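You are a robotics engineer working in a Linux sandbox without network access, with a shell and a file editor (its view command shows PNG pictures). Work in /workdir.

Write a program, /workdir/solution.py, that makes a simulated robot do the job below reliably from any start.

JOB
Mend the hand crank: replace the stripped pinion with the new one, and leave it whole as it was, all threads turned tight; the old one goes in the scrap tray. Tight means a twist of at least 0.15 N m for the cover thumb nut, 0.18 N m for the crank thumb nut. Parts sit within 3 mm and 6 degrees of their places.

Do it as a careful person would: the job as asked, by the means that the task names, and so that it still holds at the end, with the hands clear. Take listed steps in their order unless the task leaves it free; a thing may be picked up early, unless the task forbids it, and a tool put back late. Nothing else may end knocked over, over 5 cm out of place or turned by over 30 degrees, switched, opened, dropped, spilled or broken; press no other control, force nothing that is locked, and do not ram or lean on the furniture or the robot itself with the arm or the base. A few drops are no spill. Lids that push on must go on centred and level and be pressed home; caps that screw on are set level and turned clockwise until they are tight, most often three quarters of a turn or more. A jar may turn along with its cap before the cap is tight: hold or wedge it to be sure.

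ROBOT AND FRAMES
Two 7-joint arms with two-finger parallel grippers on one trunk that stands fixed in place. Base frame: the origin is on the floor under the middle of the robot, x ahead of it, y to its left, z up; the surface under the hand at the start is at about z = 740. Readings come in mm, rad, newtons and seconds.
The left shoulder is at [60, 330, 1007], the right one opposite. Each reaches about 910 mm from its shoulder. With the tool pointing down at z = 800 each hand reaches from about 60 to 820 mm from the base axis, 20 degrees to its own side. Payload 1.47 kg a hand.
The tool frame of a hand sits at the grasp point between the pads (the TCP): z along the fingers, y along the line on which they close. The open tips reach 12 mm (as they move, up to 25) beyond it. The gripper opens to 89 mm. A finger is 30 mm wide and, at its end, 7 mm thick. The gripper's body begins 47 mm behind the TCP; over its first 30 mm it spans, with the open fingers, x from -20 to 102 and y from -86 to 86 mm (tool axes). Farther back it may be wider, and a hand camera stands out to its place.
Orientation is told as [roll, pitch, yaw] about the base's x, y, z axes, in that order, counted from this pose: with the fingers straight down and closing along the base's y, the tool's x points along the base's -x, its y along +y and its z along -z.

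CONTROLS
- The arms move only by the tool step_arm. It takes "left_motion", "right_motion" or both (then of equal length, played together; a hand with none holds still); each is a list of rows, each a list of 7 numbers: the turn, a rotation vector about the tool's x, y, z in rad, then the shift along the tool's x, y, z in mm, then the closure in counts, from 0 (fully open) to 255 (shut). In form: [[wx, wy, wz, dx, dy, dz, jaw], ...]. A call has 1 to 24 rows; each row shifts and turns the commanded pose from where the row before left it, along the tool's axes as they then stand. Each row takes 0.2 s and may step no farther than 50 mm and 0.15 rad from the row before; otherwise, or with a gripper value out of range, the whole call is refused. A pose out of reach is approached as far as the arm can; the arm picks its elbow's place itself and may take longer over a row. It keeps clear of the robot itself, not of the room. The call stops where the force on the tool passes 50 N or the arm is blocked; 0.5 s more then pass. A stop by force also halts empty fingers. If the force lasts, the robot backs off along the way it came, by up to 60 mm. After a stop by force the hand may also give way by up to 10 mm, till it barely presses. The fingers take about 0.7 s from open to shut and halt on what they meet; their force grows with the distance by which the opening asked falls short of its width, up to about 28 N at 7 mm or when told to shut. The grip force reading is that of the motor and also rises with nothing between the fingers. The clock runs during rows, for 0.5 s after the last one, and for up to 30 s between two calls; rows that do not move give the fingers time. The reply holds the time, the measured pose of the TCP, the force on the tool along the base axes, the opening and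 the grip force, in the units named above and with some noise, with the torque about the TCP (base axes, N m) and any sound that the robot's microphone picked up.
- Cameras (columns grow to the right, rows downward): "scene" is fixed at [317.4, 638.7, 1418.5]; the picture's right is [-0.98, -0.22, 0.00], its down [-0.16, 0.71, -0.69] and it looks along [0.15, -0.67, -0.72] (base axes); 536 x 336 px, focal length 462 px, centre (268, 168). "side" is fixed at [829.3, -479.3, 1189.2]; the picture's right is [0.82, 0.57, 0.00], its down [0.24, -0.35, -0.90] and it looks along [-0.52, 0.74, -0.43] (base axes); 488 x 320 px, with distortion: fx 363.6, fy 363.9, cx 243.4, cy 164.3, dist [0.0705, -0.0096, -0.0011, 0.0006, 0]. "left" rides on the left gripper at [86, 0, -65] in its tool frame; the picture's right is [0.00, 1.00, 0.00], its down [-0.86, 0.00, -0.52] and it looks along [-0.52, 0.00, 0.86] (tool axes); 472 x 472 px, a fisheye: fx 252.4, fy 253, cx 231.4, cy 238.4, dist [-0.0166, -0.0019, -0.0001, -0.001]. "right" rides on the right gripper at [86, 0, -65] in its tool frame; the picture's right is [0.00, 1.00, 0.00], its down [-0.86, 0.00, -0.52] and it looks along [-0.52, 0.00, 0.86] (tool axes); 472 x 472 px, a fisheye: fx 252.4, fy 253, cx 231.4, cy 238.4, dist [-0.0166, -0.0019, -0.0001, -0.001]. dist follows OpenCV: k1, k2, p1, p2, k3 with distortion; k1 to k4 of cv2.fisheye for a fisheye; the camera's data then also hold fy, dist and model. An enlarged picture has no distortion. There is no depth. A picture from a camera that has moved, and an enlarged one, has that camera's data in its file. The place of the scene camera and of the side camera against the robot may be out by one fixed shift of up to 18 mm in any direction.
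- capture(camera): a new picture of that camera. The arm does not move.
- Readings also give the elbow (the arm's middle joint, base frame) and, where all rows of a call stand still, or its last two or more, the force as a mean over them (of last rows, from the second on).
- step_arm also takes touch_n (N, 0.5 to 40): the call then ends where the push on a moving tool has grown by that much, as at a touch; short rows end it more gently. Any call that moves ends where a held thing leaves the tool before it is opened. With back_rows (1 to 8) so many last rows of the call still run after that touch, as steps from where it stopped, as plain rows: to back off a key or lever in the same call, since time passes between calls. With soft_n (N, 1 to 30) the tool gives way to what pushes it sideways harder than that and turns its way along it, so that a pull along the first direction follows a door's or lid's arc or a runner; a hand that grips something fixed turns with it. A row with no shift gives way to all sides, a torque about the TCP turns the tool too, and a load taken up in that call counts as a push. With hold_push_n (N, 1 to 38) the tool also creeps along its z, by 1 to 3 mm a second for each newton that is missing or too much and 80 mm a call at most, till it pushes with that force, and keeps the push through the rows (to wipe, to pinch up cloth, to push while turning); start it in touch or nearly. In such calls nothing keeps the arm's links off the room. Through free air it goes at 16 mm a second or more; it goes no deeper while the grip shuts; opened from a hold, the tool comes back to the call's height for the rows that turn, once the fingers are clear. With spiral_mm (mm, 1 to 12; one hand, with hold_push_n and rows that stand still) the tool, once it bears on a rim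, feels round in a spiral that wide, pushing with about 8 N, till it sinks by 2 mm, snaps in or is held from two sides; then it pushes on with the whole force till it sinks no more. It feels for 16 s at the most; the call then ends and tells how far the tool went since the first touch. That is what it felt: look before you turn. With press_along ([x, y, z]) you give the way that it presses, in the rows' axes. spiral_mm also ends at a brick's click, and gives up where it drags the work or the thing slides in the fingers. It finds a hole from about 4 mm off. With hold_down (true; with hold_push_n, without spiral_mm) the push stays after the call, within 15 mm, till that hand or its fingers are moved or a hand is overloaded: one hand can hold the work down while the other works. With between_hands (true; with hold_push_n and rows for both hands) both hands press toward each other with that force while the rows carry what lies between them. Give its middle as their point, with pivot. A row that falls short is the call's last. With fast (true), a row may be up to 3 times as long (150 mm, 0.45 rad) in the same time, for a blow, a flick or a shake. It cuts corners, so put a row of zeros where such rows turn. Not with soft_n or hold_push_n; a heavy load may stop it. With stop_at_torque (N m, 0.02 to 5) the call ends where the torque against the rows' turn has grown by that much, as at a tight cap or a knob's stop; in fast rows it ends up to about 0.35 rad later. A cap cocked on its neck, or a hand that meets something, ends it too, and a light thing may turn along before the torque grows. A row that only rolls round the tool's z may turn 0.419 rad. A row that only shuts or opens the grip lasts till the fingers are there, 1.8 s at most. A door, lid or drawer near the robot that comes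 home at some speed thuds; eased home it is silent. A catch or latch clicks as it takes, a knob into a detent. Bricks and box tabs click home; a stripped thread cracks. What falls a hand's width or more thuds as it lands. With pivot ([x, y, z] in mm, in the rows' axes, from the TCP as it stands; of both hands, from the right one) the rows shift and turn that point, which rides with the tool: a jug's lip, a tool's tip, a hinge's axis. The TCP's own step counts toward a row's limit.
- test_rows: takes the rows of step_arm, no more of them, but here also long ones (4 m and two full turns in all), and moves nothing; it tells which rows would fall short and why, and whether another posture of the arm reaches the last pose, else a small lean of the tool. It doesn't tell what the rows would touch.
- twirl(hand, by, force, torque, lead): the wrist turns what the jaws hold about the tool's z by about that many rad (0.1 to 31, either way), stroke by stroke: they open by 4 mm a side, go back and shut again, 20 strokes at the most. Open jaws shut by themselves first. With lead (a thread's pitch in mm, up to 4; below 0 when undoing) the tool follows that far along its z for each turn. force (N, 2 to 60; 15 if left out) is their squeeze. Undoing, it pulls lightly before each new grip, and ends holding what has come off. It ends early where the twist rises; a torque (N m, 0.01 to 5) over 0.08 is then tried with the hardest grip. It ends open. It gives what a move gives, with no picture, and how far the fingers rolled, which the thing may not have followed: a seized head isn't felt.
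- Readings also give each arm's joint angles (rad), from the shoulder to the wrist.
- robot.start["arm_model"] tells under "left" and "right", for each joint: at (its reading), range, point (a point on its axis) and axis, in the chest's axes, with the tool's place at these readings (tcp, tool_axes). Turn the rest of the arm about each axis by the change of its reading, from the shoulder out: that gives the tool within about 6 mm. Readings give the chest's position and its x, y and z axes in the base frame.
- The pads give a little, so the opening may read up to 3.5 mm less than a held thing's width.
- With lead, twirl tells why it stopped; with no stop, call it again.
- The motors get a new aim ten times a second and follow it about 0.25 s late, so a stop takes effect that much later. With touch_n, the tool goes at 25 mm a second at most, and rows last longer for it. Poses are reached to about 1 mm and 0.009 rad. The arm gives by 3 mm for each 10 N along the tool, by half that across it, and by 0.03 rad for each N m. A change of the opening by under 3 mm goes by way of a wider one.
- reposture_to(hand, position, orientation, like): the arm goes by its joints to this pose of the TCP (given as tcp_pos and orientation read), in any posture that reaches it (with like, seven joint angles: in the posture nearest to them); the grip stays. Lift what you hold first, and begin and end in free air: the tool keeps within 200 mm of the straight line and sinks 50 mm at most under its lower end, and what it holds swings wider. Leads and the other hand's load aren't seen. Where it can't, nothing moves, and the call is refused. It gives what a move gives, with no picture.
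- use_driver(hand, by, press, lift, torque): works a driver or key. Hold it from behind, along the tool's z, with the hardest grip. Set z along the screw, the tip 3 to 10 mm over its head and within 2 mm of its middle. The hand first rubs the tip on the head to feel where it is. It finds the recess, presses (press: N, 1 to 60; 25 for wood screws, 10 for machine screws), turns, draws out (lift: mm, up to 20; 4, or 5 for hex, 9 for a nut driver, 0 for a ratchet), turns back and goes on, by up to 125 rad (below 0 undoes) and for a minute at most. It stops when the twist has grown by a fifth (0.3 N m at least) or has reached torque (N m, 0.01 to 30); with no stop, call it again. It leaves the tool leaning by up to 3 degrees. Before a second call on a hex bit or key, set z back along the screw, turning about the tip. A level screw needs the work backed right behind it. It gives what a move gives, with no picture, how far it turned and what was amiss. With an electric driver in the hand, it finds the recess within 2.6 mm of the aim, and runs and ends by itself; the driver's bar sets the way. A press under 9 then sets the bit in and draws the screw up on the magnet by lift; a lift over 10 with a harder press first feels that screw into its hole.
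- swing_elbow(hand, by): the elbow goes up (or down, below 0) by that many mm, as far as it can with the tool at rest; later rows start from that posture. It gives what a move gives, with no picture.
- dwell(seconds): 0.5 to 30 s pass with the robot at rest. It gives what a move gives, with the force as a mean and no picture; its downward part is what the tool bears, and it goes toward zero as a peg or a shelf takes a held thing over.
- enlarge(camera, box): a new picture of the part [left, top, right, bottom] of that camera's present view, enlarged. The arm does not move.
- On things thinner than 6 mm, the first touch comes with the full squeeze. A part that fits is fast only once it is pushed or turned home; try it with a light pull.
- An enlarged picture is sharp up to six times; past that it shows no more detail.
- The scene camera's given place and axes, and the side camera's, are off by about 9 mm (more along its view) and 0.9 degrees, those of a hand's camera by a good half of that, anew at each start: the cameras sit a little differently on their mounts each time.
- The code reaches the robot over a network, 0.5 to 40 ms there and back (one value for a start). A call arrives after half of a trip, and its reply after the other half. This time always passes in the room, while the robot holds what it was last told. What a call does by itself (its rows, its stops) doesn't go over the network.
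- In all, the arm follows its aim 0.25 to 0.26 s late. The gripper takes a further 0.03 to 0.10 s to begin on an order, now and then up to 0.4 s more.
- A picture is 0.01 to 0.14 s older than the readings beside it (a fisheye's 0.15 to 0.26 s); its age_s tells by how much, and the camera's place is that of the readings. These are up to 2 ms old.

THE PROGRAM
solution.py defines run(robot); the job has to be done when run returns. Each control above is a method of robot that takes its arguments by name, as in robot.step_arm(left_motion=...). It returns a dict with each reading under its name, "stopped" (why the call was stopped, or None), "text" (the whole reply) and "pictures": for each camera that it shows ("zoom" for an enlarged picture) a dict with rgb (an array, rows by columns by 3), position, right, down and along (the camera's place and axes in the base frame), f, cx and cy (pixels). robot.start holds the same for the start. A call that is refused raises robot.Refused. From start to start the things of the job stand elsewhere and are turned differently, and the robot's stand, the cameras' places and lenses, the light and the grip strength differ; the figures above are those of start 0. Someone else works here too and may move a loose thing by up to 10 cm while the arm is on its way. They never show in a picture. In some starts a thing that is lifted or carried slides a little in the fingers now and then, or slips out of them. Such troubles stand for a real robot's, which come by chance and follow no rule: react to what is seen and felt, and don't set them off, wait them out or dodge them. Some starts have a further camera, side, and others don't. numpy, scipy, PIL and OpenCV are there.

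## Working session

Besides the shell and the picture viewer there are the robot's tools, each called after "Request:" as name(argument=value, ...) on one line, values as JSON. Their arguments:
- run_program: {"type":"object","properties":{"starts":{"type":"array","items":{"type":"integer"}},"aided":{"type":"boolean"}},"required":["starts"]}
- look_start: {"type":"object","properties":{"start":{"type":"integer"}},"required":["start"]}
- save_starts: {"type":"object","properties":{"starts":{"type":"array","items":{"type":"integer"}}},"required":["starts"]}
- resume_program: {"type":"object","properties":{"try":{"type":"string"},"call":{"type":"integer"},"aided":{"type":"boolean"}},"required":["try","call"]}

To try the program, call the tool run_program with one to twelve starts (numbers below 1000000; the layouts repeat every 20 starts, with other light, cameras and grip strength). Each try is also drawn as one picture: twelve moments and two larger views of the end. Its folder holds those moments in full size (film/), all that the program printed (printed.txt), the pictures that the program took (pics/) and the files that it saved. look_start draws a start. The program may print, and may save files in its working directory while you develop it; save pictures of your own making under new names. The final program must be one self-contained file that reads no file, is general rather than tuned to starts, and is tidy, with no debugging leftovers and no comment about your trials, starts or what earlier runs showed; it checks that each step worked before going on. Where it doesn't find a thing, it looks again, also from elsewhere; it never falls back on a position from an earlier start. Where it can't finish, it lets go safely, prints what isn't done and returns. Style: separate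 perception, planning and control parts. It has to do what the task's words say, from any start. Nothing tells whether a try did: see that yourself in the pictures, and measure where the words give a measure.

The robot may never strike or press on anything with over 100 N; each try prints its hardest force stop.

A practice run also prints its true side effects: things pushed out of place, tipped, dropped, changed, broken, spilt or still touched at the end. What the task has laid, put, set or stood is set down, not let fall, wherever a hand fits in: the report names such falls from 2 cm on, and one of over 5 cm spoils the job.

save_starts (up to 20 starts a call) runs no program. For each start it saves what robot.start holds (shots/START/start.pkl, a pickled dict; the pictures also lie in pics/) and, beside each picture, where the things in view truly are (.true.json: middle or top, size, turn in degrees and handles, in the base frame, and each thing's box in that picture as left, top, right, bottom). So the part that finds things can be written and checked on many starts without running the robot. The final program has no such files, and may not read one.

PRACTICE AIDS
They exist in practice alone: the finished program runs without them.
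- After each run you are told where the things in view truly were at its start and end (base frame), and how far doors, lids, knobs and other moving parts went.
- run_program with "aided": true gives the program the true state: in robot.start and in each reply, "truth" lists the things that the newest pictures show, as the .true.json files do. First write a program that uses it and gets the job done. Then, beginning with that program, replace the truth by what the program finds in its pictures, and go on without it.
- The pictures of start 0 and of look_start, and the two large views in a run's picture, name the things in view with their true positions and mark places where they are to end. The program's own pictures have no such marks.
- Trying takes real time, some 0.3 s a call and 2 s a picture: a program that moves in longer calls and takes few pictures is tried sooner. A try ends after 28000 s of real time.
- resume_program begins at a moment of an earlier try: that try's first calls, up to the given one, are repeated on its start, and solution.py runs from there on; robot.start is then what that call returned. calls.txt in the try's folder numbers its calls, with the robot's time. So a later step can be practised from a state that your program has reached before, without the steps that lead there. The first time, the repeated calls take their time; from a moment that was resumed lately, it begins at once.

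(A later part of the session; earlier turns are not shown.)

```bash
cd /workdir; cat src/p3*
```

```text
# ================================================================ perception

def camera_pose(picture):
    axes = np.column_stack([picture["right"], picture["down"], picture["along"]])
    return frame(picture["position"], Rotation.from_matrix(axes).as_matrix())


def project(lens, camera, points):
    """The pixels at which a camera with this lens and pose shows some points."""
    local = apply(np.linalg.inv(camera), points)
    if lens.get("model") == "fisheye":
        radius = np.hypot(local[..., 0], local[..., 1]) + 1e-9
        angle = np.minimum(np.arctan2(radius, local[..., 2]), 1.4)
        scale = angle * np.polyval([*lens["dist"][::-1], 1], angle ** 2) / radius
    else:
        scale = 1 / np.maximum(local[..., 2], 1)
    return local[..., :2] * scale[..., None] * [lens["f"], lens.get("fy", lens["f"])] + [lens["cx"], lens["cy"]]


def behind_hand(hand, opening, eye, points):
    """Which points the gripper hides from its own camera."""
    to_hand = np.linalg.inv(hand)
    eye, local = apply(to_hand, eye), apply(to_hand, points)
    hidden = np.zeros(local.shape[:-1], bool)
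    for x in (16, 0, -16):
        share = (eye[0] - x) / np.maximum(eye[0] - local[..., 0], 1e-6)
        crossing = eye + share[..., None] * (local - eye)
        aside = np.abs(crossing[..., 1]) - opening / 2
        above = crossing[..., 2] + tip_reach(opening) + 2
        finger = (aside > -0.5) & (aside < 11 + 0.6 * above) & (above > 0)
        hidden |= (share < 1) & (finger | (above > 65))
    return hidden


class View:
    """A picture and the pose of its camera; mount is the error of that camera's given place."""

    def __init__(self, picture, mount, hand, opening):
        self.picture, self.mount, self.hand, self.opening = picture, mount, hand, opening
        self.given = camera_pose(picture)
        self.tone = np.log(np.asarray(picture["rgb"], np.float32) + 20)
        self.open = np.ones(self.tone.shape[:2], np.uint8)

    @property
    def camera(self):
        return self.given @ self.mount

    def project(self, points):
        return project(self.picture, self.camera, points)

    def block(self, points):
        """Leave out the part of the picture that a thing with these corners fills."""
        cv2.fillConvexPoly(self.open, cv2.convexHull(self.project(points).astype(np.int32)), 0)

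    def shows(self, points, margin=3):
        """Which points lie in the picture and are not behind the hand or its load."""
        pixels = self.project(points)
        size = np.array(self.open.shape[::-1])
        shown = np.all((pixels > margin) & (pixels < size - margin), axis=-1)
        if self.picture.get("model") == "fisheye":
            shown &= np.linalg.norm(pixels - size / 2, axis=-1) < 0.53 * size[0]
        cells = np.clip(pixels, 0, size - 1).astype(int)
        hidden = behind_hand(self.hand, self.opening, self.camera[:3, 3], points)
        return shown & ~hidden & (self.open[cells[..., 1], cells[..., 0]] > 0)

    def sample(self, pixels, blur=0.0):
        tone = cv2.GaussianBlur(self.tone, (0, 0), blur) if blur else self.tone
        return cv2.remap(tone, (pixels - 0.5).astype(np.float32), None, cv2.INTER_LINEAR,
                         borderMode=cv2.BORDER_REPLICATE)

    def pixel_size(self, point):
        """How many mm a pixel spans at that point."""
        return np.linalg.norm(point - self.camera[:3, 3]) / self.picture["f"]

    def plan(self, grid):
        """The picture spread on a level grid of points, and which of them it shows."""
        middle = grid[len(grid) // 2, grid.shape[1] // 2]
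        blur = 0.4 * abs(grid[0, 1, 0] - grid[0, 0, 0]) / self.pixel_size(middle)
        return self.sample(self.project(grid), max(blur, 0.5)), self.shows(grid)


def level_grid(middle, half, cell):
    steps = np.arange(-half, half + 1) * cell
    x, y = np.meshgrid(middle[0] + steps, middle[1] + steps)
    return np.stack([x, y, np.full_like(x, middle[2])], axis=-1)


def edge_field(view, grid):
    """Edge directions on a level grid as complex numbers of twice their angle, of size up to 1."""
    tone, shown = view.plan(grid)
    across, along = (cv2.Sobel(tone, cv2.CV_32F, *order) / 8 for order in ((1, 0), (0, 1)))
    slope = across + 1j * along
    edges = (slope ** 2).sum(axis=-1) / ((np.abs(slope) ** 2).sum(axis=-1) + 0.06 ** 2) * shown
    return cv2.GaussianBlur(edges.real, (0, 0), 0.7) + 1j * cv2.GaussianBlur(edges.imag, (0, 0), 0.7)


def search(view, edges, guess, reach, yaws=(0.0,), cell=1.0):
    """The level pose within reach of the guess, turned by one of the yaws, whose edges fit best."""
    span = int(np.ceil(reach / cell))
    half = span + int(np.hypot(*edges.points[:, :2].T).max() / cell) + 2
    origin = guess[:3, 3]
    levels = np.round(edges.points[:, 2] / cell)
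    fields = {level: edge_field(view, level_grid(origin + [0, 0, level * cell], half, cell))
              for level in np.unique(levels)}
    best_score, best = -np.inf, guess
    for turn in yaws:
        pose = upright(origin, yaw_of(guess) + turn)
        facing = edges.facing(pose, view.camera[:3, 3])
        cells = np.round((apply(pose, edges.points) - origin)[:, :2] / cell).astype(int) + half - span
        tangents = edges.tangents @ pose[:3, :3].T
        expected = -(tangents[:, 0] - 1j * tangents[:, 1]) ** 2 * edges.weights
        score = np.zeros((2 * span + 1, 2 * span + 1))
        for i in np.flatnonzero(facing):
            column, row = cells[i]
            score += (fields[levels[i]][row:row + 2 * span + 1, column:column + 2 * span + 1] * expected[i]).real
        score /= edges.weights[facing].sum()
        row, column = np.unravel_index(score.argmax(), score.shape)
        if score[row, column] > best_score:
            best_score = score[row, column]
            best = upright(origin + [(column - span) * cell, (row - span) * cell, 0], yaw_of(pose))
    return best, best_score


@dataclass
class Matches:
    """Points of a model with the picture's edges that were found across them."""
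    points: np.ndarray
    pixels: np.ndarray
    normals: np.ndarray
    weights: np.ndarray
    pixel_size: float
    sought: float

    def misses(self, view, pose):
        offsets = view.project(apply(pose, self.points)) - self.pixels
        return (offsets * self.normals).sum(axis=1) * self.pixel_size

    def share(self, view, pose):
        """The share of the visible model edges that lie on an edge of the picture."""
        close = np.abs(self.misses(view, pose)) < max(0.3, self.pixel_size)
        return float(self.weights[close].sum() / self.sought)


def match_edges(view, edges, pose, reach):
    """For each visible model point the strongest edge, or gold line, within reach across it."""
    points = apply(pose, edges.points)
    used = edges.facing(pose, view.camera[:3, 3]) & view.shows(points)
    if used.sum() < 12:
        return None
    size = view.pixel_size(points[used].mean(axis=0))
    pixels = view.project(points[used])
    along = view.project(points[used] + 0.2 * edges.tangents[used] @ pose[:3, :3].T) - pixels
    along /= np.linalg.norm(along, axis=1, keepdims=True) + 1e-9
    normals = along[:, ::-1] * [1, -1]
    width = int(np.clip(round(0.9 / size / 0.5), 3, 30))
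    count = int(np.ceil(max(reach / size, 1.5) / 0.5))
    steps = np.arange(-count - width, count + width + 1) * 0.5
    line = pixels[:, None] + steps[:, None] * normals[:, None]
    blur = max(0.7, 0.06 / size)
    profile = sum(view.sample(line + k * blur * along[:, None], blur) for k in (-1.5, 0, 1.5)) / 3
    inner = slice(width, -width)
    step = np.linalg.norm(np.roll(profile, -2, 1) - np.roll(profile, 2, 1), axis=-1)[:, inner] * blur
    gold = profile[..., 0] - 0.5 * profile[..., 2]
    gold = cv2.blur(gold, (width // 2 * 2 + 1, 1))
    ridge = (gold - np.maximum(np.roll(gold, width, 1), np.roll(gold, -width, 1)))[:, inner]
    strength = np.where(edges.lines[used, None], 2 * ridge, step)
    peaks = np.zeros_like(strength, bool)
    peaks[:, 1:-1] = (strength[:, 1:-1] >= strength[:, :-2]) & (strength[:, 1:-1] > strength[:, 2:])
    nearness = np.exp(-0.5 * (steps[inner] / steps[inner][-1]) ** 2)
    merit = np.where(peaks & (strength > 0.05), strength / (strength + 0.3) * nearness, 0)
    rows = np.flatnonzero(merit.max(axis=1) > 0)
    if len(rows) < 10:
        return None
    index = merit[rows].argmax(axis=1)
    before, peak, after = (strength[rows, index + k] for k in (-1, 0, 1))
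    offset = steps[inner][index] + 0.25 * (after - before) / (2 * peak - before - after)
    return Matches(edges.points[used][rows], pixels[rows] + offset[:, None] * normals[rows], normals[rows],
                   edges.weights[used][rows], size, edges.weights[used].sum())


X, Y, Z, ROLL, PITCH, YAW = range(6)


def refine(view, edges, pose, free, about=None, reaches=(1.6, 0.8, 0.5)):
    """Fit a pose to the picture's edges by the free motions, along the axes of about if given.

    Gives the pose and the share of the model's edges that the picture confirms.
    """
    free, share = list(free), 0.0
    unit = np.array([1, 1, 1, 0.02, 0.02, 0.02])[free]
    for reach in reaches:
        matches = match_edges(view, edges, pose, reach)
        if matches is None:
            return pose, 0.0
        pivot = frame(pose[:3, 3], np.eye(3) if about is None else about[:3, :3])

        def moved(values):
            motion = np.zeros(6)
            motion[free] = values * unit
            return pivot @ twist(motion) @ np.linalg.inv(pivot) @ pose

        def misses(values):
            return np.r_[matches.misses(view, moved(values)) * np.sqrt(matches.weights), 0.03 * values]

        pose = moved(least_squares(misses, np.zeros(len(free)), loss="cauchy", f_scale=reach / 4).x)
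        share = matches.share(view, pose)
    return pose, share


def fit_lying(view, shape, guess, reach, turn):
    """The level pose, within reach and turn of a guess, of a part that rests on something, and its share."""
    edges = shape.edges.moved(shape.stance)
    turn, step = min(turn, shape.period / 2), min(1.2 / shape.radius, shape.period / 10 or 1.0)
    yaws = np.arange(-(turn // step), turn // step + 1) * step
    pose = search(view, edges, guess, reach, yaws, cell=0.5 if shape.radius < 20 else 1.0)[0]
    return refine(view, edges, pose, (X, Y, YAW) if shape.period else (X, Y))


def fit_gripped(view, shape, guess):
    """The pose of a part between the fingers, where it may have slid and tipped, and its share."""
    free = (X, Y, Z, PITCH, YAW) if shape.period else (X, Y, Z, PITCH)
    fit = partial(refine, view, shape.edges, free=free, about=view.hand, reaches=(2.0, 1.2, 0.6, 0.4))
    best = fit(guess)
    for rise, pitch in ((0, 0), (-4, 0), (4, 0), (-8, 0), (-2, 0.2), (-2, -0.2), (-4, 0.45), (-4, -0.45)):
        if best[1] > 0.72:
            break
        tipped = view.hand @ twist([0, 0, 0, 0, pitch, 0]) @ np.linalg.inv(view.hand) @ guess
        lean = frame([0, 0, 0], levelled(guess)[:3, :3].T @ tipped[:3, :3])
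        start = search(view, shape.edges.moved(lean), raised(levelled(guess), rise), 9, cell=0.7)[0]
        best = max(best, fit(start @ lean), key=lambda found: found[1])
    return best


def calibrate(views, poses, edges):
    """The camera's mounting error and the pose of a thing that was fitted in each of the views."""
    mount = np.eye(4)
    pose = upright(np.mean([p[:3, 3] for p in poses], axis=0), yaw_of(poses[0]))
    unit = np.array([1, 1, 1, 0.005, 0.005, 0.005, 1, 1, 1, 0.02])
    for reach in (0.8, 0.8, 0.5):
        found = [(view, match_edges(view, edges, p, reach)) for view, p in zip(views, poses)]
        found = [(view, matches) for view, matches in found if matches]

        def moved(values):
            values = values * unit
            return mount @ twist(values[:6]), upright(pose[:3, 3] + values[6:9], yaw_of(pose) + values[9])

        def misses(values):
            trial_mount, trial_pose = moved(values)
            for view in views:
                view.mount = trial_mount
            return np.concatenate([m.misses(view, trial_pose) for view, m in found] + [0.02 * values])

        start = least_squares(misses, np.zeros(10)).x
        values = least_squares(misses, start, loss="cauchy", f_scale=0.2).x
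        misses(values)
        mount, pose = moved(values)
        poses = [pose] * len(views)
    return mount, pose, float(np.mean([m.share(view, pose) for view, m in found]))


@dataclass
class Blob:
    """A patch that is not the mat's colour."""
    pose: np.ndarray
    size: np.ndarray
    area: float
    red: float
    points: np.ndarray


class Chart:
    """What some views show on a level square: the mat, told by its colour, and the things on it."""
    CELL = 2.0

    def __init__(self, views, middle, reach, colour=None):
        self.grid = level_grid(middle, int(reach / self.CELL), self.CELL)
        tones, shown = map(np.array, zip(*(view.plan(self.grid) for view in views)))
        hues = tones[..., ::2] - tones[..., 1:2]
        if colour is None:
            green = shown & (hues.max(axis=-1) < -0.05)
            if green.sum() < 5000:
                raise Failure("no mat is in sight")
            colour = np.median(hues[green], axis=0)
        hues = hues - colour
        self.colour = colour
        self.seen = shown.any(axis=0)
        self.bare = (shown & (np.linalg.norm(hues, axis=-1) < 0.13)).any(axis=0)
        self.red = (shown & (hues[..., 0] > 0.5) & (hues[..., 1] > 0.05)).any(axis=0) & ~self.bare

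    def mat(self):
        """The lowest and the highest x and y of the mat."""
        bare = cv2.morphologyEx(self.bare.astype(np.uint8), cv2.MORPH_OPEN, np.ones((5, 5), np.uint8))
        labels, stats = cv2.connectedComponentsWithStats(bare)[1:3]
        points = self.grid[labels == 1 + stats[1:, cv2.CC_STAT_AREA].argmax()][:, :2]
        return np.percentile(points, 0.5, axis=0) - 2, np.percentile(points, 99.5, axis=0) + 2

    def blobs(self, mask):
        """The patches of a mask, largest first."""
        mask = cv2.morphologyEx(mask.astype(np.uint8), cv2.MORPH_OPEN, np.ones((3, 3), np.uint8))
        count, labels = cv2.connectedComponents(mask)
        found = []
        for patch in (labels == label for label in range(1, count)):
            points = self.grid[patch]
            middle, size, angle = cv2.minAreaRect(points[:, :2].astype(np.float32))
            pose = upright([*middle, points[0, 2]], np.radians(angle + 90 * (size[1] > size[0])))
            found.append(Blob(pose, np.sort(size)[::-1] + self.CELL, patch.sum() * self.CELL ** 2,
                              self.red[patch].mean(), points))
        return sorted(found, key=lambda blob: -blob.area)

    def things(self, low, high):
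        """The patches between two corners that are neither mat nor red."""
        inside = np.all((self.grid[..., :2] > low) & (self.grid[..., :2] < high), axis=-1)
        red = cv2.dilate(self.red.astype(np.uint8), np.ones((3, 3), np.uint8)) > 0
        return self.blobs(inside & self.seen & ~self.bare & ~red)

    def trays(self, low, high):
        """The red patches of the tray's size near the mat."""
        red = cv2.morphologyEx(self.red.astype(np.uint8), cv2.MORPH_CLOSE, np.ones((7, 7), np.uint8))
        return [blob for blob in self.blobs(red) if np.all(np.abs(blob.size - TRAY_SIZE[:2]) < 22)
                and np.all((blob.pose[:2, 3] > low - 40) & (blob.pose[:2, 3] < high + 40))]
```

```bash
cd /workdir; cat src/p4* src/p5*
```

```text
# ================================================================ planning

SHOULDERS = {"left": np.array([60.0, 330.0, 1007.0]), "right": np.array([60.0, -330.0, 1007.0])}
CAMERA = np.array([86.0, 0.0, 64.0])
WRIST_RANGE = 2.6


def azimuth(side, position):
    return np.arctan2(*(position[:2] - SHOULDERS[side][:2])[::-1])


def within_reach(side, pose):
    """Whether the arm can hold the hand at this pose, with room for the wrist to turn."""
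    position = pose[:3, 3]
    wrist = apply(pose, [0, 0, 240]) - SHOULDERS[side]
    return (200 < distance(position, SHOULDERS[side]) and np.linalg.norm(wrist) < 708
            and abs(wrap(yaw_of(pose) - azimuth(side, position))) <= WRIST_RANGE + 0.15)


def looking_at(point, yaw, pitch=0.0, height=170.0, ahead=0.0):
    """The hand's pose (x toward its camera, z up the arm) that has the camera over a point."""
    axes = Rotation.from_euler("yz", [pitch, yaw]).as_matrix()
    return frame(point + [0, 0, height] + ahead * heading(yaw) - axes @ CAMERA, axes)


def hand_boxes(opening):
    """Boxes round the hand, in its frame: x from, x to, y from, y to, and the z of the underside."""
    tip, half = -tip_reach(opening), opening / 2
    boxes = [[-20, 20, -half - 42, half + 42, tip + 48], [-20, 102, -35, 35, 47], [-55, 55, -86, 86, 65]]
    for inner, outer, z in ((half, half + 8, tip), (half, half + 16, tip + 16)):
        boxes += [[-15, 15, inner, outer, z], [-15, 15, -outer, -inner, z]]
    return np.array(boxes, float)


def load_box(shape, hold):
    points = apply(hold, np.vstack([shape.bulk, shape.bulk * [1, 1, 0]]))
    low, high = points.min(axis=0), points.max(axis=0)
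    return np.array([[low[0], high[0], low[1], high[1], low[2]]])


def gaps(pose, boxes, obstacles):
    """For each box and obstacle point, their distance seen from above and the hand's z at which they meet."""
    x, y = ((obstacles - pose[:3, 3]) @ upright([0, 0, 0], yaw_of(pose))[:3, :3]).T[:2]
    x0, x1, y0, y1, underside = boxes.T[..., None]
    across = np.hypot(np.maximum(np.maximum(x0 - x, x - x1), 0), np.maximum(np.maximum(y0 - y, y - y1), 0))
    return across, obstacles[:, 2] - underside


def clearance(pose, boxes, obstacles):
    """How far sideways the boxes are from whatever reaches up to them."""
    across, meeting = gaps(pose, boxes, obstacles)
    return across[meeting + 2 > pose[2, 3]].min(initial=200.0)


def safe_height(poses, boxes, obstacles):
    """The least z at which the hand passes over everything at all these poses."""
    meetings = (meeting[across < 12] for across, meeting in (gaps(pose, boxes, obstacles) for pose in poses))
    return max(meeting.max(initial=0.0) for meeting in meetings) + 14


def sweep(start, goal, turn, count):
    """Poses along the straight way between two poses, which turns by so much about the vertical."""
    lean = Rotation.from_matrix(upright([0, 0, 0], -turn)[:3, :3] @ goal[:3, :3] @ start[:3, :3].T).as_rotvec()
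    return [upright(start[:3, 3] + share * (goal[:3, 3] - start[:3, 3]), share * turn)
            @ twist(np.r_[0, 0, 0, share * lean]) @ frame([0, 0, 0], start[:3, :3])
            for share in np.linspace(0, 1, count + 1)]


class Bench:
    """What is known of the mat and the things on it, and where the hand has room."""

    def __init__(self):
        self.floor = 752.0
        self.low = self.high = self.colour = self.body = self.tray = None
        self.clutter = np.empty((0, 3))
        self.crank_nut = Part("crank thumb nut", CRANK_NUT, upright([0, 0, 76]))
        self.crank_arm = Part("crank arm", CRANK_ARM, upright([0, 0, 60]))
        self.cover_nuts = [Part("cover thumb nut", COVER_NUT, raised(stud, 47)) for stud in STUDS]
        self.cover = Part("gear cover", COVER, upright([0, 0, 24]))
        self.old_pinion = Part("stripped pinion", PINION, upright([48, 0, 26]))
        self.new_pinion = Part("new pinion", PINION, upright([48, 0, 26]), loose=upright([0, 0, 0]))
        self.parts = [self.crank_nut, self.crank_arm, *self.cover_nuts, self.cover, self.old_pinion, self.new_pinion]

    def pose_of(self, part):
        return self.body @ part.seat if part.seated else part.loose

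    def crank_edges(self):
        """The edges that the body and the parts on it show from above."""
        edges = PLATE_EDGES + AXLE_EDGES + STUD_EDGES
        if not self.crank_arm.seated:
            edges += HUB_EDGES
        if self.cover.seated:
            cover = COVER.edges.moved(self.cover.seat).where(lambda x, y, z: z < 50)
            for nut in self.cover_nuts:
                if nut.seated:
                    cover = cover.where(lambda x, y, z: np.hypot(x - nut.seat[0, 3], y - nut.seat[1, 3]) > 16)
            edges += cover
        else:
            edges += GEARBOX_EDGES
            if not (self.old_pinion.seated or self.new_pinion.seated):
                edges += PIN_EDGES
        if self.crank_arm.seated:
            edges = edges.where(lambda x, y, z: (x > 0) | (abs(y) > 20) | (z > 70))
        for nut in (self.crank_nut, *self.cover_nuts):
            if nut.seated:
                edges += nut.shape.edges.moved(nut.seat).where(lambda x, y, z: z > nut.seat[2, 3] + 13.5)
        return edges

    def things(self, without=None):
        """The bulk of everything on the mat but one part."""
        points = [self.clutter, apply(self.body, BODY_BULK)]
        points += [apply(self.pose_of(part), part.shape.bulk) for part in self.parts
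                   if not part.held and part is not without]
        if self.tray is not None:
            length, width, height = TRAY_SIZE
            points.append(apply(self.tray, bulk((box(-length, length, -width, width) / 2, height))))
        return np.vstack(points)

    def obstacles(self, without=None):
        """The things on the mat, and whatever may lean beyond its far edge or stand at its ends."""
        y, height = np.meshgrid(np.arange(self.low[1], self.high[1], 20.0), np.arange(0.0, 260.0, 12.0))
        leaflet = np.column_stack([(self.high[0] + 14 + 0.45 * height).ravel(), y.ravel(), height.ravel()])
        ends = [[x, y, 105] for x in np.arange(self.low[0], self.high[0] + 60, 10.0)
                for y in (self.low[1] - 5, self.high[1] + 5)]
        around = np.vstack([leaflet, ends]) + [0, 0, self.floor]
        return around if self.body is None else np.vstack([around, self.things(without)])

    def grasp(self, side, part, opening, yaw):
        """The hand's pose for holding a part that has room for the fingers and needs little turning."""
        shape, pose = part.shape, self.pose_of(part)
        turns = [0.0] if part.seated and shape.period else np.arange(0, 6.28, shape.period or np.pi / 36)
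        options = [levelled(pose) @ upright([0, 0, 0], turn) @ shape.grip for turn in turns]
        boxes, obstacles = hand_boxes(opening), self.obstacles(without=part)
        return max(options, key=lambda option: 100 * within_reach(side, raised(option, 40))
                   + min(clearance(option, boxes, obstacles), 25) - 3 * abs(wrap(yaw_of(option) - yaw)))

    def placing(self, part, hold, yaw):
        """The hand's pose, as near to that yaw as the part allows, that has the held part on its seat."""
        seat, wanted = self.body @ part.seat, yaw + yaw_of(hold)
        if part.shape.period:
            wanted -= wrap(wanted - yaw_of(seat), part.shape.period)
        return upright(seat[:3, 3], wanted) @ np.linalg.inv(hold)

    def parking(self, side, shape, hold, start):
        """The nearest pose on the bare mat for a held part, well clear of everything else."""
        places = [[x, y, self.floor] for x in np.arange(self.low[0] + 45, self.high[0] - 45, 20.0)
                  for y in np.arange(self.low[1] + 60, self.high[1] - 60, 20.0)]
        options = [(distance(place, start[:3, 3]) + 60 * abs(turn), upright(place, yaw_of(start @ hold) + turn))
                   for place in places for turn in np.arange(-4, 5) * np.pi / 4]
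        options.sort(key=lambda option: option[0])
        things, obstacles = cKDTree(self.things()[:, :2]), self.obstacles()
        boxes = hand_boxes(shape.width + 16)
        for gap in (45, 30, 15):
            for _, pose in options:
                points, hand = apply(pose, shape.bulk)[:, :2], pose @ np.linalg.inv(hold)
                if (np.all((points > self.low + 20) & (points < self.high - 20))
                        and distance(hand[:3, 3], SHOULDERS[side]) < 620 and within_reach(side, hand)
                        and things.query(points)[0].min() > gap and clearance(hand, boxes, obstacles) > gap / 2):
                    return pose
        raise Failure("the mat has no free place")

    def free_turn(self, side, part):
        """The longest span of yaws through which the hand can turn on a nut."""
        position = apply(self.body @ part.seat, part.shape.grip[:3, 3])
        yaws = azimuth(side, position) + np.linspace(-WRIST_RANGE, WRIST_RANGE, 27)
        boxes, obstacles = hand_boxes(part.shape.width + 8), self.obstacles(without=part)
        room = np.array([clearance(upright(position, yaw), boxes, obstacles) for yaw in yaws])
        free = np.flatnonzero(room >= min(6.0, np.median(room)))
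        span = max(np.split(free, np.flatnonzero(np.diff(free) > 1) + 1), key=len)
        return yaws[span[0]], yaws[span[-1]]

# ================================================================ control

class Lost(Failure):
    """A part has left the fingers."""


class Hand:
    """An arm and its gripper. The hand's frame has x toward the camera and z up the arm."""
    TO_TOOL = np.array([1, -1, -1, 1, -1, -1])

    def __init__(self, robot, side):
        self.robot, self.side = robot, side
        self.sense = 1 if side == "left" else -1
        self.reply = robot.start
        self.jaw = 0.0
        self.load_width = None
        self.still = True
        self.sync()

    def read(self, name):
        return self.reply[f"{self.side}_{name}"]

    @property
    def pose(self):
        axes = Rotation.from_euler("xyz", self.read("orientation")).as_matrix()
        return frame(self.read("tcp_pos"), axes * [-1, -1, 1])

    @property
    def opening(self):
        return self.read("grip_width")

    def sync(self):
        """Take the measured pose for the commanded one."""
        self.aim, self.doubt = self.pose, np.ones(2)

    def call(self, name, **arguments):
        self.reply = getattr(self.robot, name)(**arguments)
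        self.still = name == "dwell"
        if self.load_width and self.opening < self.load_width - 8:
            self.load_width = None
            self.sync()
            raise Lost("a part slipped out of the fingers")
        return self.reply["stopped"]

    def settle(self):
        if not self.still:
            self.call("dwell", seconds=0.5)

    def play(self, poses, **options):
        """Follow some poses from the first, which is the commanded one. Gives why it stopped, if it did."""
        steps = [np.linalg.inv(a) @ b for a, b in zip(poses, poses[1:])]
        motions = [np.r_[Rotation.from_matrix(step[:3, :3]).as_rotvec(), step[:3, 3]] for step in steps]
        rows = [[*(motion * self.TO_TOOL).round(7).tolist(), self.jaw] for motion in motions]
        self.aim = poses[-1]
        for first in range(0, len(rows), 24):
            if self.call("step_arm", **{f"{self.side}_motion": rows[first:first + 24]}, **options):
                return self.reply["stopped"]
        return None

    def turn_to(self, goal):
        """The turn about the vertical to a pose that keeps the wrist within its range."""
        swing = wrap(azimuth(self.side, goal[:3, 3]) - azimuth(self.side, self.aim[:3, 3]))
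        wrist = self.sense * self.read("joint angles")[6]
        return wrap(wrist + yaw_of(goal) - yaw_of(self.aim) - swing) - wrist + swing

    def way_to(self, goal, step):
        turn = self.turn_to(goal)
        angle = abs(turn) + np.arccos(np.clip(goal[:3, 2] @ self.aim[:3, 2], -1, 1))
        length = np.linalg.norm(goal[:3, 3] - self.aim[:3, 3])
        return sweep(self.aim, goal, turn, int(max(length / step, angle / 0.14)) + 1)

    def move(self, goal):
        """Go straight to a pose through free air. Tells whether it got there."""
        length = np.linalg.norm(goal[:3, 3] - self.aim[:3, 3])
        if self.play(self.way_to(goal, 40.0)):
            self.sync()
            return False
        return self._track(length, 1.5)

    def feel(self, goal, force=4.0, step=4.0):
        """Go slowly to a pose, but only as far as a touch. Tells whether it got there."""
        length = np.linalg.norm(goal[:3, 3] - self.aim[:3, 3])
        if not self.play(self.way_to(goal, step), touch_n=force):
            return self._track(length, 0.15)
        if distance(self.pose[:3, 3], goal[:3, 3]) < 2:
            self.aim = raised(goal, self.pose[2, 3] - goal[2, 3])
        else:
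            self.sync()
        return False

    def _track(self, length, noise):
        """Improve the estimate of the commanded pose by a reading, which scatters round it."""
        shift = self.pose[:3, 3] - self.aim[:3, 3]
        lean = Rotation.from_matrix(self.pose[:3, :3] @ self.aim[:3, :3].T).as_rotvec()
        if np.linalg.norm(shift) > 8 or np.linalg.norm(lean) > 0.04:
            self.sync()
            return False
        self.doubt += [0.02 + (0.003 * length) ** 2, 0.03]
        gain = self.doubt / (self.doubt + [noise, 1.0])
        self.doubt *= 1 - gain
        self.aim = frame(self.aim[:3, 3] + gain[0] * shift,
                         Rotation.from_rotvec(gain[1] * lean).as_matrix() @ self.aim[:3, :3])
        return True

    def set_opening(self, opening):
        self.load_width = None
        if closure(opening) != self.jaw:
            self.jaw = closure(opening)
            self.play([self.aim, self.aim])

    def grip(self, width):
        """Shut the fingers. Tells whether they hold something of that width."""
        self.set_opening(0)
        if abs(self.opening - width) < 3:
            self.load_width = self.opening
        return self.load_width is not None

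    def roll(self, angle, lead=0.0, axis=None, step=0.415, **options):
        """Turn anticlockwise about an upright axis, by default the hand's, following a thread of that lead."""
        count = int(abs(angle) / step) + 1
        pivot = self.aim if axis is None else frame(axis)
        turn = upright([0, 0, lead * angle / count / (2 * np.pi)], angle / count)
        poses = [pivot @ np.linalg.matrix_power(turn, k) @ np.linalg.inv(pivot) @ self.aim for k in range(count + 1)]
        stopped = self.play(poses, fast=bool(lead) and step > 0.15, **options)
        if stopped:
            self.sync()
        return stopped

    def twist_felt(self):
        """The torque with which the hand turns clockwise what it holds."""
        self.call("dwell", seconds=0.5)
        return self.read("wrist_torque")[2]

    def reposture(self, goal):
        """Go to a pose in the posture with the elbow over the line from the shoulder to the hand."""
        bearing = float(azimuth(self.side, goal[:3, 3]))
        wrist = float(wrap(yaw_of(goal) - bearing))
        angles = Rotation.from_matrix(goal[:3, :3] * [-1, -1, 1]).as_euler("xyz")
        try:
            self.call("reposture_to", hand=self.side, position=goal[:3, 3].tolist(), orientation=angles.tolist(),
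                      like=[-self.sense * bearing, 0.3, 0.0, 1.7, 0.0, 1.3, self.sense * wrist])
        except self.robot.Refused:
            return False
        self.sync()
        return True


class Eye:
    """The camera on a hand."""

    def __init__(self, robot, hand):
        self.robot, self.hand = robot, hand
        self.lens = robot.start["pictures"][hand.side]
        self.place = np.linalg.inv(hand.pose) @ camera_pose(self.lens)
        self.mount = np.eye(4)

    def shift(self, rise):
        """Take the camera to sit so much farther up the arm."""
        self.mount = np.linalg.inv(self.place) @ raised(self.place @ self.mount, rise)

    def wide(self):
        self.hand.settle()
        return self._view(self.robot.capture(camera=self.hand.side)["pictures"][self.hand.side])

    def close(self, points, margin):
        """An enlarged view of those points that are in sight, with a margin round them."""
        self.hand.settle()
        camera = self.hand.pose @ self.place @ self.mount
        size = np.array(np.shape(self.lens["rgb"])[1::-1])
        pixels = project(self.lens, camera, points)
        shown = np.linalg.norm(pixels - size / 2, axis=1) < 0.42 * size[0]
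        shown &= ~behind_hand(self.hand.pose, self.hand.opening, camera[:3, 3], points)
        if not shown.any():
            return self.wide()
        margin *= self.lens["f"] / np.linalg.norm(points[shown] - camera[:3, 3], axis=1).mean()
        low, high = pixels[shown].min(axis=0) - margin, pixels[shown].max(axis=0) + margin
        half = np.clip((high - low) / 2, 40, size / 2)
        middle = np.clip((low + high) / 2, half, size - half)
        corners = np.r_[middle - half, middle + half].round().astype(int).tolist()
        return self._view(self.robot.enlarge(camera=self.hand.side, box=corners)["pictures"]["zoom"])

    def _view(self, picture):
        return View(picture, self.mount, self.hand.pose, self.hand.opening)
```

```bash
cd /workdir; cat src/p6*
```

```text
class Worker:
    """An arm at the bench: it finds parts, takes them and puts them where they belong."""

    def __init__(self, robot, side, bench):
        self.side, self.bench = side, bench
        self.hand = Hand(robot, side)
        self.eye = Eye(robot, self.hand)
        self.part = self.hold = None

    # ------------------------------------------------------------ getting about

    @property
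    def yaw(self):
        return yaw_of(self.hand.aim)

    def travel(self, goal):
        """Go over everything to a pose, or to as little above it as is safe."""
        if not self._pass_over(goal):
            self.straighten()
            if not self._pass_over(goal):
                raise Failure("the arm can't get to where it is needed")

    def _pass_over(self, goal):
        hand, obstacles = self.hand, self.bench.obstacles()
        boxes = hand_boxes(hand.opening)
        if self.part:
            boxes = np.vstack([boxes, load_box(self.part.shape, self.hold)])
        lowest = self.bench.floor - boxes[:, 4].min() + 26
        goal = raised(goal, max(safe_height([goal], boxes, obstacles), lowest, goal[2, 3]) - goal[2, 3])
        height = max(safe_height(hand.way_to(goal, 12.0), boxes, obstacles), lowest)
        stations = [raised(pose, height - pose[2, 3]) for pose in (hand.aim, goal) if pose[2, 3] < height - 2]
        return all(hand.move(station) or hand.move(station) for station in stations + [goal])

    def straighten(self):
        """Bring the arm back to its plain posture, high over the near edge of the mat."""
        hand, home = self.hand, SHOULDERS[self.side] + [360, 0, 0]
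        hand.move(raised(hand.aim, max(home[2] - hand.aim[2, 3], 0)))
        hand.reposture(upright(home))

    def viewpoint(self, point, yaw, height, ahead=0.0):
        """A pose in reach, turned as little as may be from that yaw, with the camera over a point."""
        options = [looking_at(point, yaw + turn, height=height, ahead=ahead - back)
                   for back in (0, 50) for turn in (0, 0.4, -0.4, 0.8, -0.8, 1.4, -1.4, 2.2, -2.2, np.pi)]
        for option in options:
            if within_reach(self.side, raised(option, 30)):
                return option
        raise Failure("the arm can't get to where it is needed")

    def retreat(self, by=24.0):
        self.hand.feel(raised(self.hand.aim, by), force=10, step=8.0)

    # ------------------------------------------------------------ looking

    def see(self, points=None, margin=0.0):
        """A view, enlarged on some points if given, without what the hand's load hides."""
        view = self.eye.wide() if points is None else self.eye.close(points, margin)
        if self.part:
            view.block(apply(view.hand @ self.hold, self.part.shape.envelope))
        return view

    def survey(self):
        """Two views from high up that take in the whole mat."""
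        bench, views = self.bench, []
        middle = (bench.low + bench.high) / 2
        for aside in sorted((-170, 170), key=lambda y: abs(middle[1] + y - self.hand.aim[1, 3])):
            self.travel(self.viewpoint(at_height(middle + [50, aside], bench.floor), 0.0, 320))
            views.append(self.see())
        return views

    def chart(self, views):
        bench = self.bench
        return Chart(views, at_height((bench.low + bench.high) / 2, bench.floor + 6), 480, bench.colour)

    def find_crank(self, views):
        """Where the crank roughly stands, by its edges within the large patches on the mat."""
        bench = self.bench
        for blob in self.chart(views).things(bench.low + 6, bench.high - 6)[:3]:
            if blob.area < 6000:
                break
            middle = at_height(blob.points.mean(axis=0), bench.floor)
            self.travel(self.viewpoint(middle, 0.0, 280))
            view = self.see(np.array([middle + [0, 0, 30]]), 115)
            pose, score = search(view, bench.crank_edges(), upright(middle), 60, np.radians(np.arange(0, 360, 4)), 2.0)
            if score > 0.3:
                bench.body = pose
                return
        raise Failure("the crank is not to be seen")

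    def calibrate(self):
        """Find the camera's mounting error and the mat's height from views all round the crank."""
        bench, views, poses = self.bench, [], []
        edges, middle = bench.crank_edges(), apply(bench.body, [18, 0, 50])
        bearing = azimuth(self.side, middle)
        for turn, pitch, ahead in ((1.5, 0, 0), (0.7, 0.3, 70), (0, -0.45, 0), (-0.7, 0, 90), (-1.5, 0, 0)):
            self.travel(looking_at(middle, bearing + turn, pitch, 175 - 55 * pitch, ahead))
            view = self.see(apply(bench.body, edges.points), 12)
            pose = max((search(view, edges, raised(bench.body, dz), 18, np.radians([-4, -2, 0, 2, 4]))
                        for dz in (-8, 0, 8)), key=lambda found: found[1])[0]
            pose = refine(view, edges, pose, (X, Y, Z, YAW), reaches=(2.0, 1.2))[0]
            pose, share = refine(view, edges, pose, range(6))
            if share > 0.45:
                views.append(view)
                poses.append(pose)
        if len(views) < 4:
            raise Failure("the crank is not to be made out")
        mount, pose, share = calibrate(views, poses, edges)
        if share < 0.5:
            raise Failure("the views of the crank don't agree")
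        self.eye.mount, bench.body, bench.floor = mount, pose, pose[2, 3]

    def touch_off(self):
        """Touch the top of the crank thumb nut with the fingertips, to tie the camera's heights to theirs."""
        bench, hand = self.bench, self.hand
        top = apply(bench.pose_of(bench.crank_nut), [0, 0, CRANK_NUT.height + tip_reach(0)])
        touch = upright(top, bench.free_turn(self.side, bench.crank_nut)[0])
        hand.set_opening(0)
        self.travel(touch)
        if hand.feel(raised(touch, 6)) and not hand.feel(raised(touch, -5), 3.0, 0.7):
            rise = hand.pose[2, 3] - top[2]
            self.eye.shift(rise)
            bench.body, bench.floor = raised(bench.body, rise), bench.floor + rise
        self.retreat()

    def measure_crank(self, yaw):
        """Look down on the crank to learn exactly where it stands."""
        bench = self.bench
        for _ in range(3):
            edges, middle = bench.crank_edges(), apply(bench.body, [22, 0, 16])
            self.travel(self.viewpoint(middle, yaw, 190, 0 if self.part is bench.cover else 25))
            view = self.see(apply(bench.body, edges.points), 6)
            guess = search(view, edges, bench.body, 14, np.radians(np.arange(-9, 10, 1.5)))[0]
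            pose, share = max((refine(view, edges, start, (X, Y, YAW)) for start in (bench.body, guess)),
                              key=lambda found: found[1])
            if share > 0.5:
                bench.body = pose
                return
            self.find_crank(self.survey())
        raise Failure("the crank is not to be made out")

    def measure_seat(self):
        """See past the held part where its seat is. Tells whether the crank is still there."""
        bench, seat = self.bench, self.part.seat
        edges = bench.crank_edges().where(lambda x, y, z: np.hypot(x - seat[0, 3], y) < 35 + 50 * (seat[0, 3] < 9))
        view = self.see(apply(bench.body, edges.points), 3)
        pose, share = refine(view, edges, bench.body, (X, Y), reaches=(1.2, 0.8, 0.5))
        if share > 0.4:
            bench.body = pose
        return share > 0.4

    def spot(self, shape, guess, reach, turn):
        """The pose of a part that lies near a guess, if it is seen there."""
        view = self.see(apply(guess, shape.edges.points), reach + 3)
        pose, share = fit_lying(view, shape, guess, reach, turn)
        return pose if share > 0.55 else None

    def sight(self, shape, guess):
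        """The pose of a part that is between the fingers, if it is seen there."""
        pose, share = fit_gripped(self.eye.close(apply(guess, shape.edges.points), 7), shape, guess)
        return pose if share > 0.55 else None

    def strays(self, part):
        """Places on the mat where something lies that is none of the other things, nearest first."""
        bench = self.bench
        blobs = self.chart(self.survey()).things(bench.low + 6, bench.high - 6)
        others = cKDTree(bench.things(without=part)[:, :2])
        blobs = [blob for blob in blobs if blob.area > 120
                 and np.mean(others.query(blob.points[:, :2])[0] > 14) > 0.4]
        blobs.sort(key=lambda blob: distance(blob.pose[:3, 3], part.loose[:3, 3]))
        return [upright(at_height(blob.points.mean(axis=0), bench.floor)) for blob in blobs]

    def find(self, part):
        """Look at a loose part from above; search the mat for it if it is not where it was."""
        def guesses():
            yield part.loose, 12, 0.2
            for _ in range(2):
                for place in self.strays(part)[:4]:
                    yield place, 8 + 0.4 * part.shape.radius, np.pi

        for guess, reach, turn in guesses():
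            yaw = yaw_of(self.bench.grasp(self.side, part, part.shape.width + 12, self.yaw))
            self.travel(self.viewpoint(guess[:3, 3], yaw, 140 + part.shape.radius, 25))
            pose = self.spot(part.shape, guess, reach, turn)
            if pose is not None:
                part.loose = pose
                return
        raise Failure(f"the {part.name} is not to be found")

    def check_hold(self):
        """See how the part now sits in the fingers."""
        self.hand.settle()
        pose = self.sight(self.part.shape, self.hand.pose @ self.hold)
        if pose is not None:
            self.hold = np.linalg.inv(self.hand.pose) @ pose
        return self.hold if pose is not None else None

    # ------------------------------------------------------------ taking

    def reach_for(self, part, yaw):
        """Bring the open fingers round a part, and see that it is between them. Gives its pose."""
        bench, hand, shape = self.bench, self.hand, part.shape
        for _ in range(5):
            if part.seated:
                self.measure_crank(yaw)
            else:
                self.find(part)
            grasp = bench.grasp(self.side, part, shape.width + 11, yaw)
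            hand.set_opening(shape.width + 11)
            self.travel(grasp)
            if hand.feel(raised(grasp, 8), step=8.0) and hand.feel(grasp):
                expected = bench.pose_of(part) @ shape.stance
                pose = self.sight(shape, expected)
                if pose is not None and np.linalg.norm(pose[:3, 3] - expected[:3, 3]) < 4:
                    return pose
            self.retreat()
        raise Failure(f"the fingers don't get round the {part.name}")

    def take(self, part):
        """Take up a part that is loose or lies free on its seat."""
        hand, shape = self.hand, part.shape
        for _ in range(4):
            pose = self.reach_for(part, yaw_of(self.bench.body) if part.seated else self.yaw)
            if hand.grip(shape.width) and self.lift(part, pose, shape.entry + 3 if part.seated else 8, 12):
                return
            hand.set_opening(shape.width + 11)
            self.retreat()
        raise Failure(f"the {part.name} can't be taken up")

    def lift(self, part, pose, rise, force):
        """Lift the gripped part if it comes freely, else go back. Tells whether it came."""
        hand, start = self.hand, self.hand.aim
        self.part, self.hold, part.held = part, np.linalg.inv(hand.pose) @ pose, True
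        if hand.feel(raised(start, rise), force, force / 4):
            return True
        hand.feel(start, 20)
        self.part, self.hold, part.held = None, None, False
        return False

    def grip_nut(self, part, expected):
        """See the nut on its thread between the open fingers, centre them and grip. Gives its pose."""
        hand, shape = self.hand, part.shape
        pose = self.sight(shape, expected)
        if pose is None:
            raise Failure(f"the {part.name} is not on its thread")
        pose = upright(pose[:3, 3], self.yaw)
        hand.feel(pose @ shape.grip)
        if not hand.grip(shape.width):
            raise Failure(f"the fingers miss the {part.name}")
        return pose

    def turn_back(self, shape, yaw):
        """Open the fingers round a nut and roll the wrist to begin the next stroke."""
        hand = self.hand
        hand.set_opening(shape.width + 8)
        hand.roll(hand.turn_to(upright(hand.aim[:3, 3], yaw)))

    def unscrew(self, part):
        """Turn a nut off its thread and take it."""
        hand, shape = self.hand, part.shape
        low, high = self.bench.free_turn(self.side, part)
        pose = self.reach_for(part, low)
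        seat = self.bench.pose_of(part)[2, 3]
        for _ in range(int(90 / (high - low))):
            pose = self.grip_nut(part, pose)
            hand.roll(high - low, shape.lead)
            pose = raised(pose, (high - low) * shape.lead / (2 * np.pi))
            rise = pose[2, 3] - seat
            if rise > shape.entry - 4.2 and self.lift(part, upright(pose[:3, 3], self.yaw), 8, 4):
                return
            self.turn_back(shape, low)
        raise Failure(f"the {part.name} doesn't come off")

    # ------------------------------------------------------------ putting

    def let_go(self, loose):
        """Open the fingers; the part stays at that pose, or on its seat."""
        self.hand.set_opening(self.part.shape.width + 9)
        self.part.loose, self.part.held = loose, False
        self.part = self.hold = None

    def set_down(self, pose):
        """Stand the held part at a pose. Tells whether it met its footing there."""
        hand, resting = self.hand, pose @ self.part.shape.stance
        self.travel(resting @ np.linalg.inv(self.hold))
        self.check_hold()
        goal = resting @ np.linalg.inv(self.hold)
        down = hand.feel(raised(goal, 6), step=8.0) and not hand.feel(raised(goal, -4), 3.0, 1.2)
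        if down:
            self.let_go(pose)
        self.retreat()
        return down

    def park(self):
        """Put the held part down on the mat."""
        bench = self.bench
        for _ in range(4):
            place = bench.parking(self.side, self.part.shape, self.hold, self.hand.aim)
            if self.set_down(place):
                return
            bench.clutter = np.vstack([bench.clutter, apply(place, self.part.shape.bulk)])
        raise Failure(f"the {self.part.name} can't be put down")

    def find_tray(self):
        bench = self.bench
        middle = at_height(bench.tray[:3, 3], bench.floor + TRAY_SIZE[2])
        self.travel(self.viewpoint(middle, azimuth(self.side, middle), 190))
        trays = Chart([self.see()], middle, 200, bench.colour).trays(bench.low, bench.high)
        trays = trays or self.chart(self.survey()).trays(bench.low, bench.high)
        if not trays:
            raise Failure("the scrap tray is not to be found")
        bench.tray = raised(trays[0].pose, bench.floor - trays[0].pose[2, 3])

    def scrap(self):
        """Put the held part in the scrap tray."""
        bench = self.bench
        for _ in range(4):
            self.find_tray()
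            options = [bench.tray @ upright([x, 0, TRAY_FLOOR], turn + yaw_of(self.hold))
                       for x in (0, 18, -18) for turn in (np.pi / 2, -np.pi / 2)]
            pose = max(options, key=lambda option: within_reach(self.side, raised(option @ np.linalg.inv(self.hold), 40)))
            if self.set_down(pose):
                return
        raise Failure("the part can't be put in the tray")

    def slide_on(self, yaw, depth):
        """Slide the held part so far on to its post, with the hand as near to that yaw as the part allows."""
        bench, hand, part = self.bench, self.hand, self.part
        for _ in range(4):
            self.measure_crank(yaw)
            self.travel(raised(bench.placing(part, self.hold, yaw), part.shape.entry + 22))
            self.check_hold()
            self.measure_seat()
            mouth = raised(bench.placing(part, self.hold, yaw), part.shape.entry)
            if all(hand.feel(raised(mouth, rise), step=step) for rise, step in ((8, 8.0), (4, 2.0), (2, 2.0))):
                hand.feel(raised(mouth, -depth - 3), 5.0, 1.0)
                if mouth[2, 3] - hand.pose[2, 3] > depth - 1.5:
                    return
            hand.feel(raised(mouth, 10), force=15)
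        raise Failure(f"the {part.name} doesn't go on")

    def fit(self, part):
        """Take a loose part and put it on its seat."""
        self.take(part)
        self.slide_on(yaw_of(self.bench.body), part.shape.entry)
        self.let_go(None)
        self.sight(part.shape, self.bench.pose_of(part))
        self.retreat()

    def screw_on(self, part):
        """Take a loose nut, set it on its thread and turn it tight."""
        hand, shape = self.hand, part.shape
        self.take(part)
        low, high = self.bench.free_turn(self.side, part)
        self.slide_on(high, 3.5)
        pose = hand.pose @ self.hold
        hand.roll(low - high, shape.lead, pose[:3, 3], stop_at_torque=0.15)
        self.let_go(None)
        seat = self.bench.pose_of(part)[2, 3]
        for _ in range(int(90 / (high - low))):
            self.turn_back(shape, high)
            pose = self.grip_nut(part, pose)
            near = pose[2, 3] - seat < 2.2
            if hand.roll(low - high, shape.lead, step=0.1 if near else 0.415, stop_at_torque=shape.torque):
                hand.twist_felt()
                hand.twist_felt()
                break
        hand.set_opening(shape.width + 8)
        self.sight(shape, pose)
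        self.retreat()


class Job:
    """The steps of the repair, in their order."""

    def __init__(self, robot):
        self.bench = bench = Bench()
        self.left, self.right = Worker(robot, "left", bench), Worker(robot, "right", bench)

    def steps(self):
        bench, left = self.bench, self.left
        return [("finding the things", self.look_round),
                *((f"taking off the {part.name}", partial(self.take_off, part))
                  for part in (bench.crank_nut, bench.crank_arm, *bench.cover_nuts, bench.cover)),
                ("scrapping the stripped pinion", self.scrap),
                *((f"putting on the {part.name}", partial(left.screw_on if part.shape.lead else left.fit, part))
                  for part in (bench.new_pinion, bench.cover, *bench.cover_nuts, bench.crank_arm, bench.crank_nut)),
                ("checking the crank", self.inspect)]

    def look_round(self):
        bench, left, hand = self.bench, self.left, self.right.hand
        rest = at_height(SHOULDERS["right"] + 330 * heading(-0.7), max(hand.pose[2, 3], 1060))
        hand.move(upright(rest, yaw_of(hand.pose) - 0.7 - azimuth("right", hand.pose[:3, 3])))
        bench.low, bench.high = np.array([350.0, -260.0]), np.array([670.0, 540.0])
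        left.hand.reposture(upright([470, 310, 1010]))
        views = []
        for _ in range(2):
            views += left.survey()
            chart = left.chart(views)
            bench.colour, (bench.low, bench.high) = chart.colour, chart.mat()
        left.find_crank(views)
        left.calibrate()
        left.touch_off()
        for view in views:
            view.mount = left.eye.mount
        chart = left.chart(views)
        bench.low, bench.high = chart.mat()
        trays = Chart(views[-2:], raised(bench.body, TRAY_SIZE[2])[:3, 3], 560, bench.colour).trays(bench.low, bench.high)
        crank = cKDTree(apply(bench.body, BODY_BULK)[:, :2])
        small = [blob for blob in chart.things(bench.low + 6, bench.high - 6)
                 if blob.area < 1500 and crank.query(blob.pose[:2, 3])[0] > 15]
        if not trays or not small:
            raise Failure("the scrap tray or the new pinion is not to be seen")
        bench.tray = raised(trays[0].pose, bench.floor - trays[0].pose[2, 3])
        small.sort(key=lambda blob: abs(blob.size - 25).sum())
        bench.new_pinion.loose = upright(at_height(small[0].pose[:3, 3], bench.floor))
        bench.clutter = np.vstack([bench.clutter] + [blob.points[::3] + [0, 0, 16] for blob in small[1:]])

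    def take_off(self, part):
        (self.left.unscrew if part.shape.lead else self.left.take)(part)
        self.left.park()

    def scrap(self):
        self.left.take(self.bench.old_pinion)
        self.left.scrap()

    def inspect(self):
        self.left.measure_crank(yaw_of(self.bench.body))


def run(robot):
    job = Job(robot)
    steps = job.steps()
    for done, (name, step) in enumerate(steps):
        try:
            step()
        except Failure as failure:
            print(f"Stopped: {failure}. Not done: {'; '.join(name for name, _ in steps[done:])}.")
            return
```

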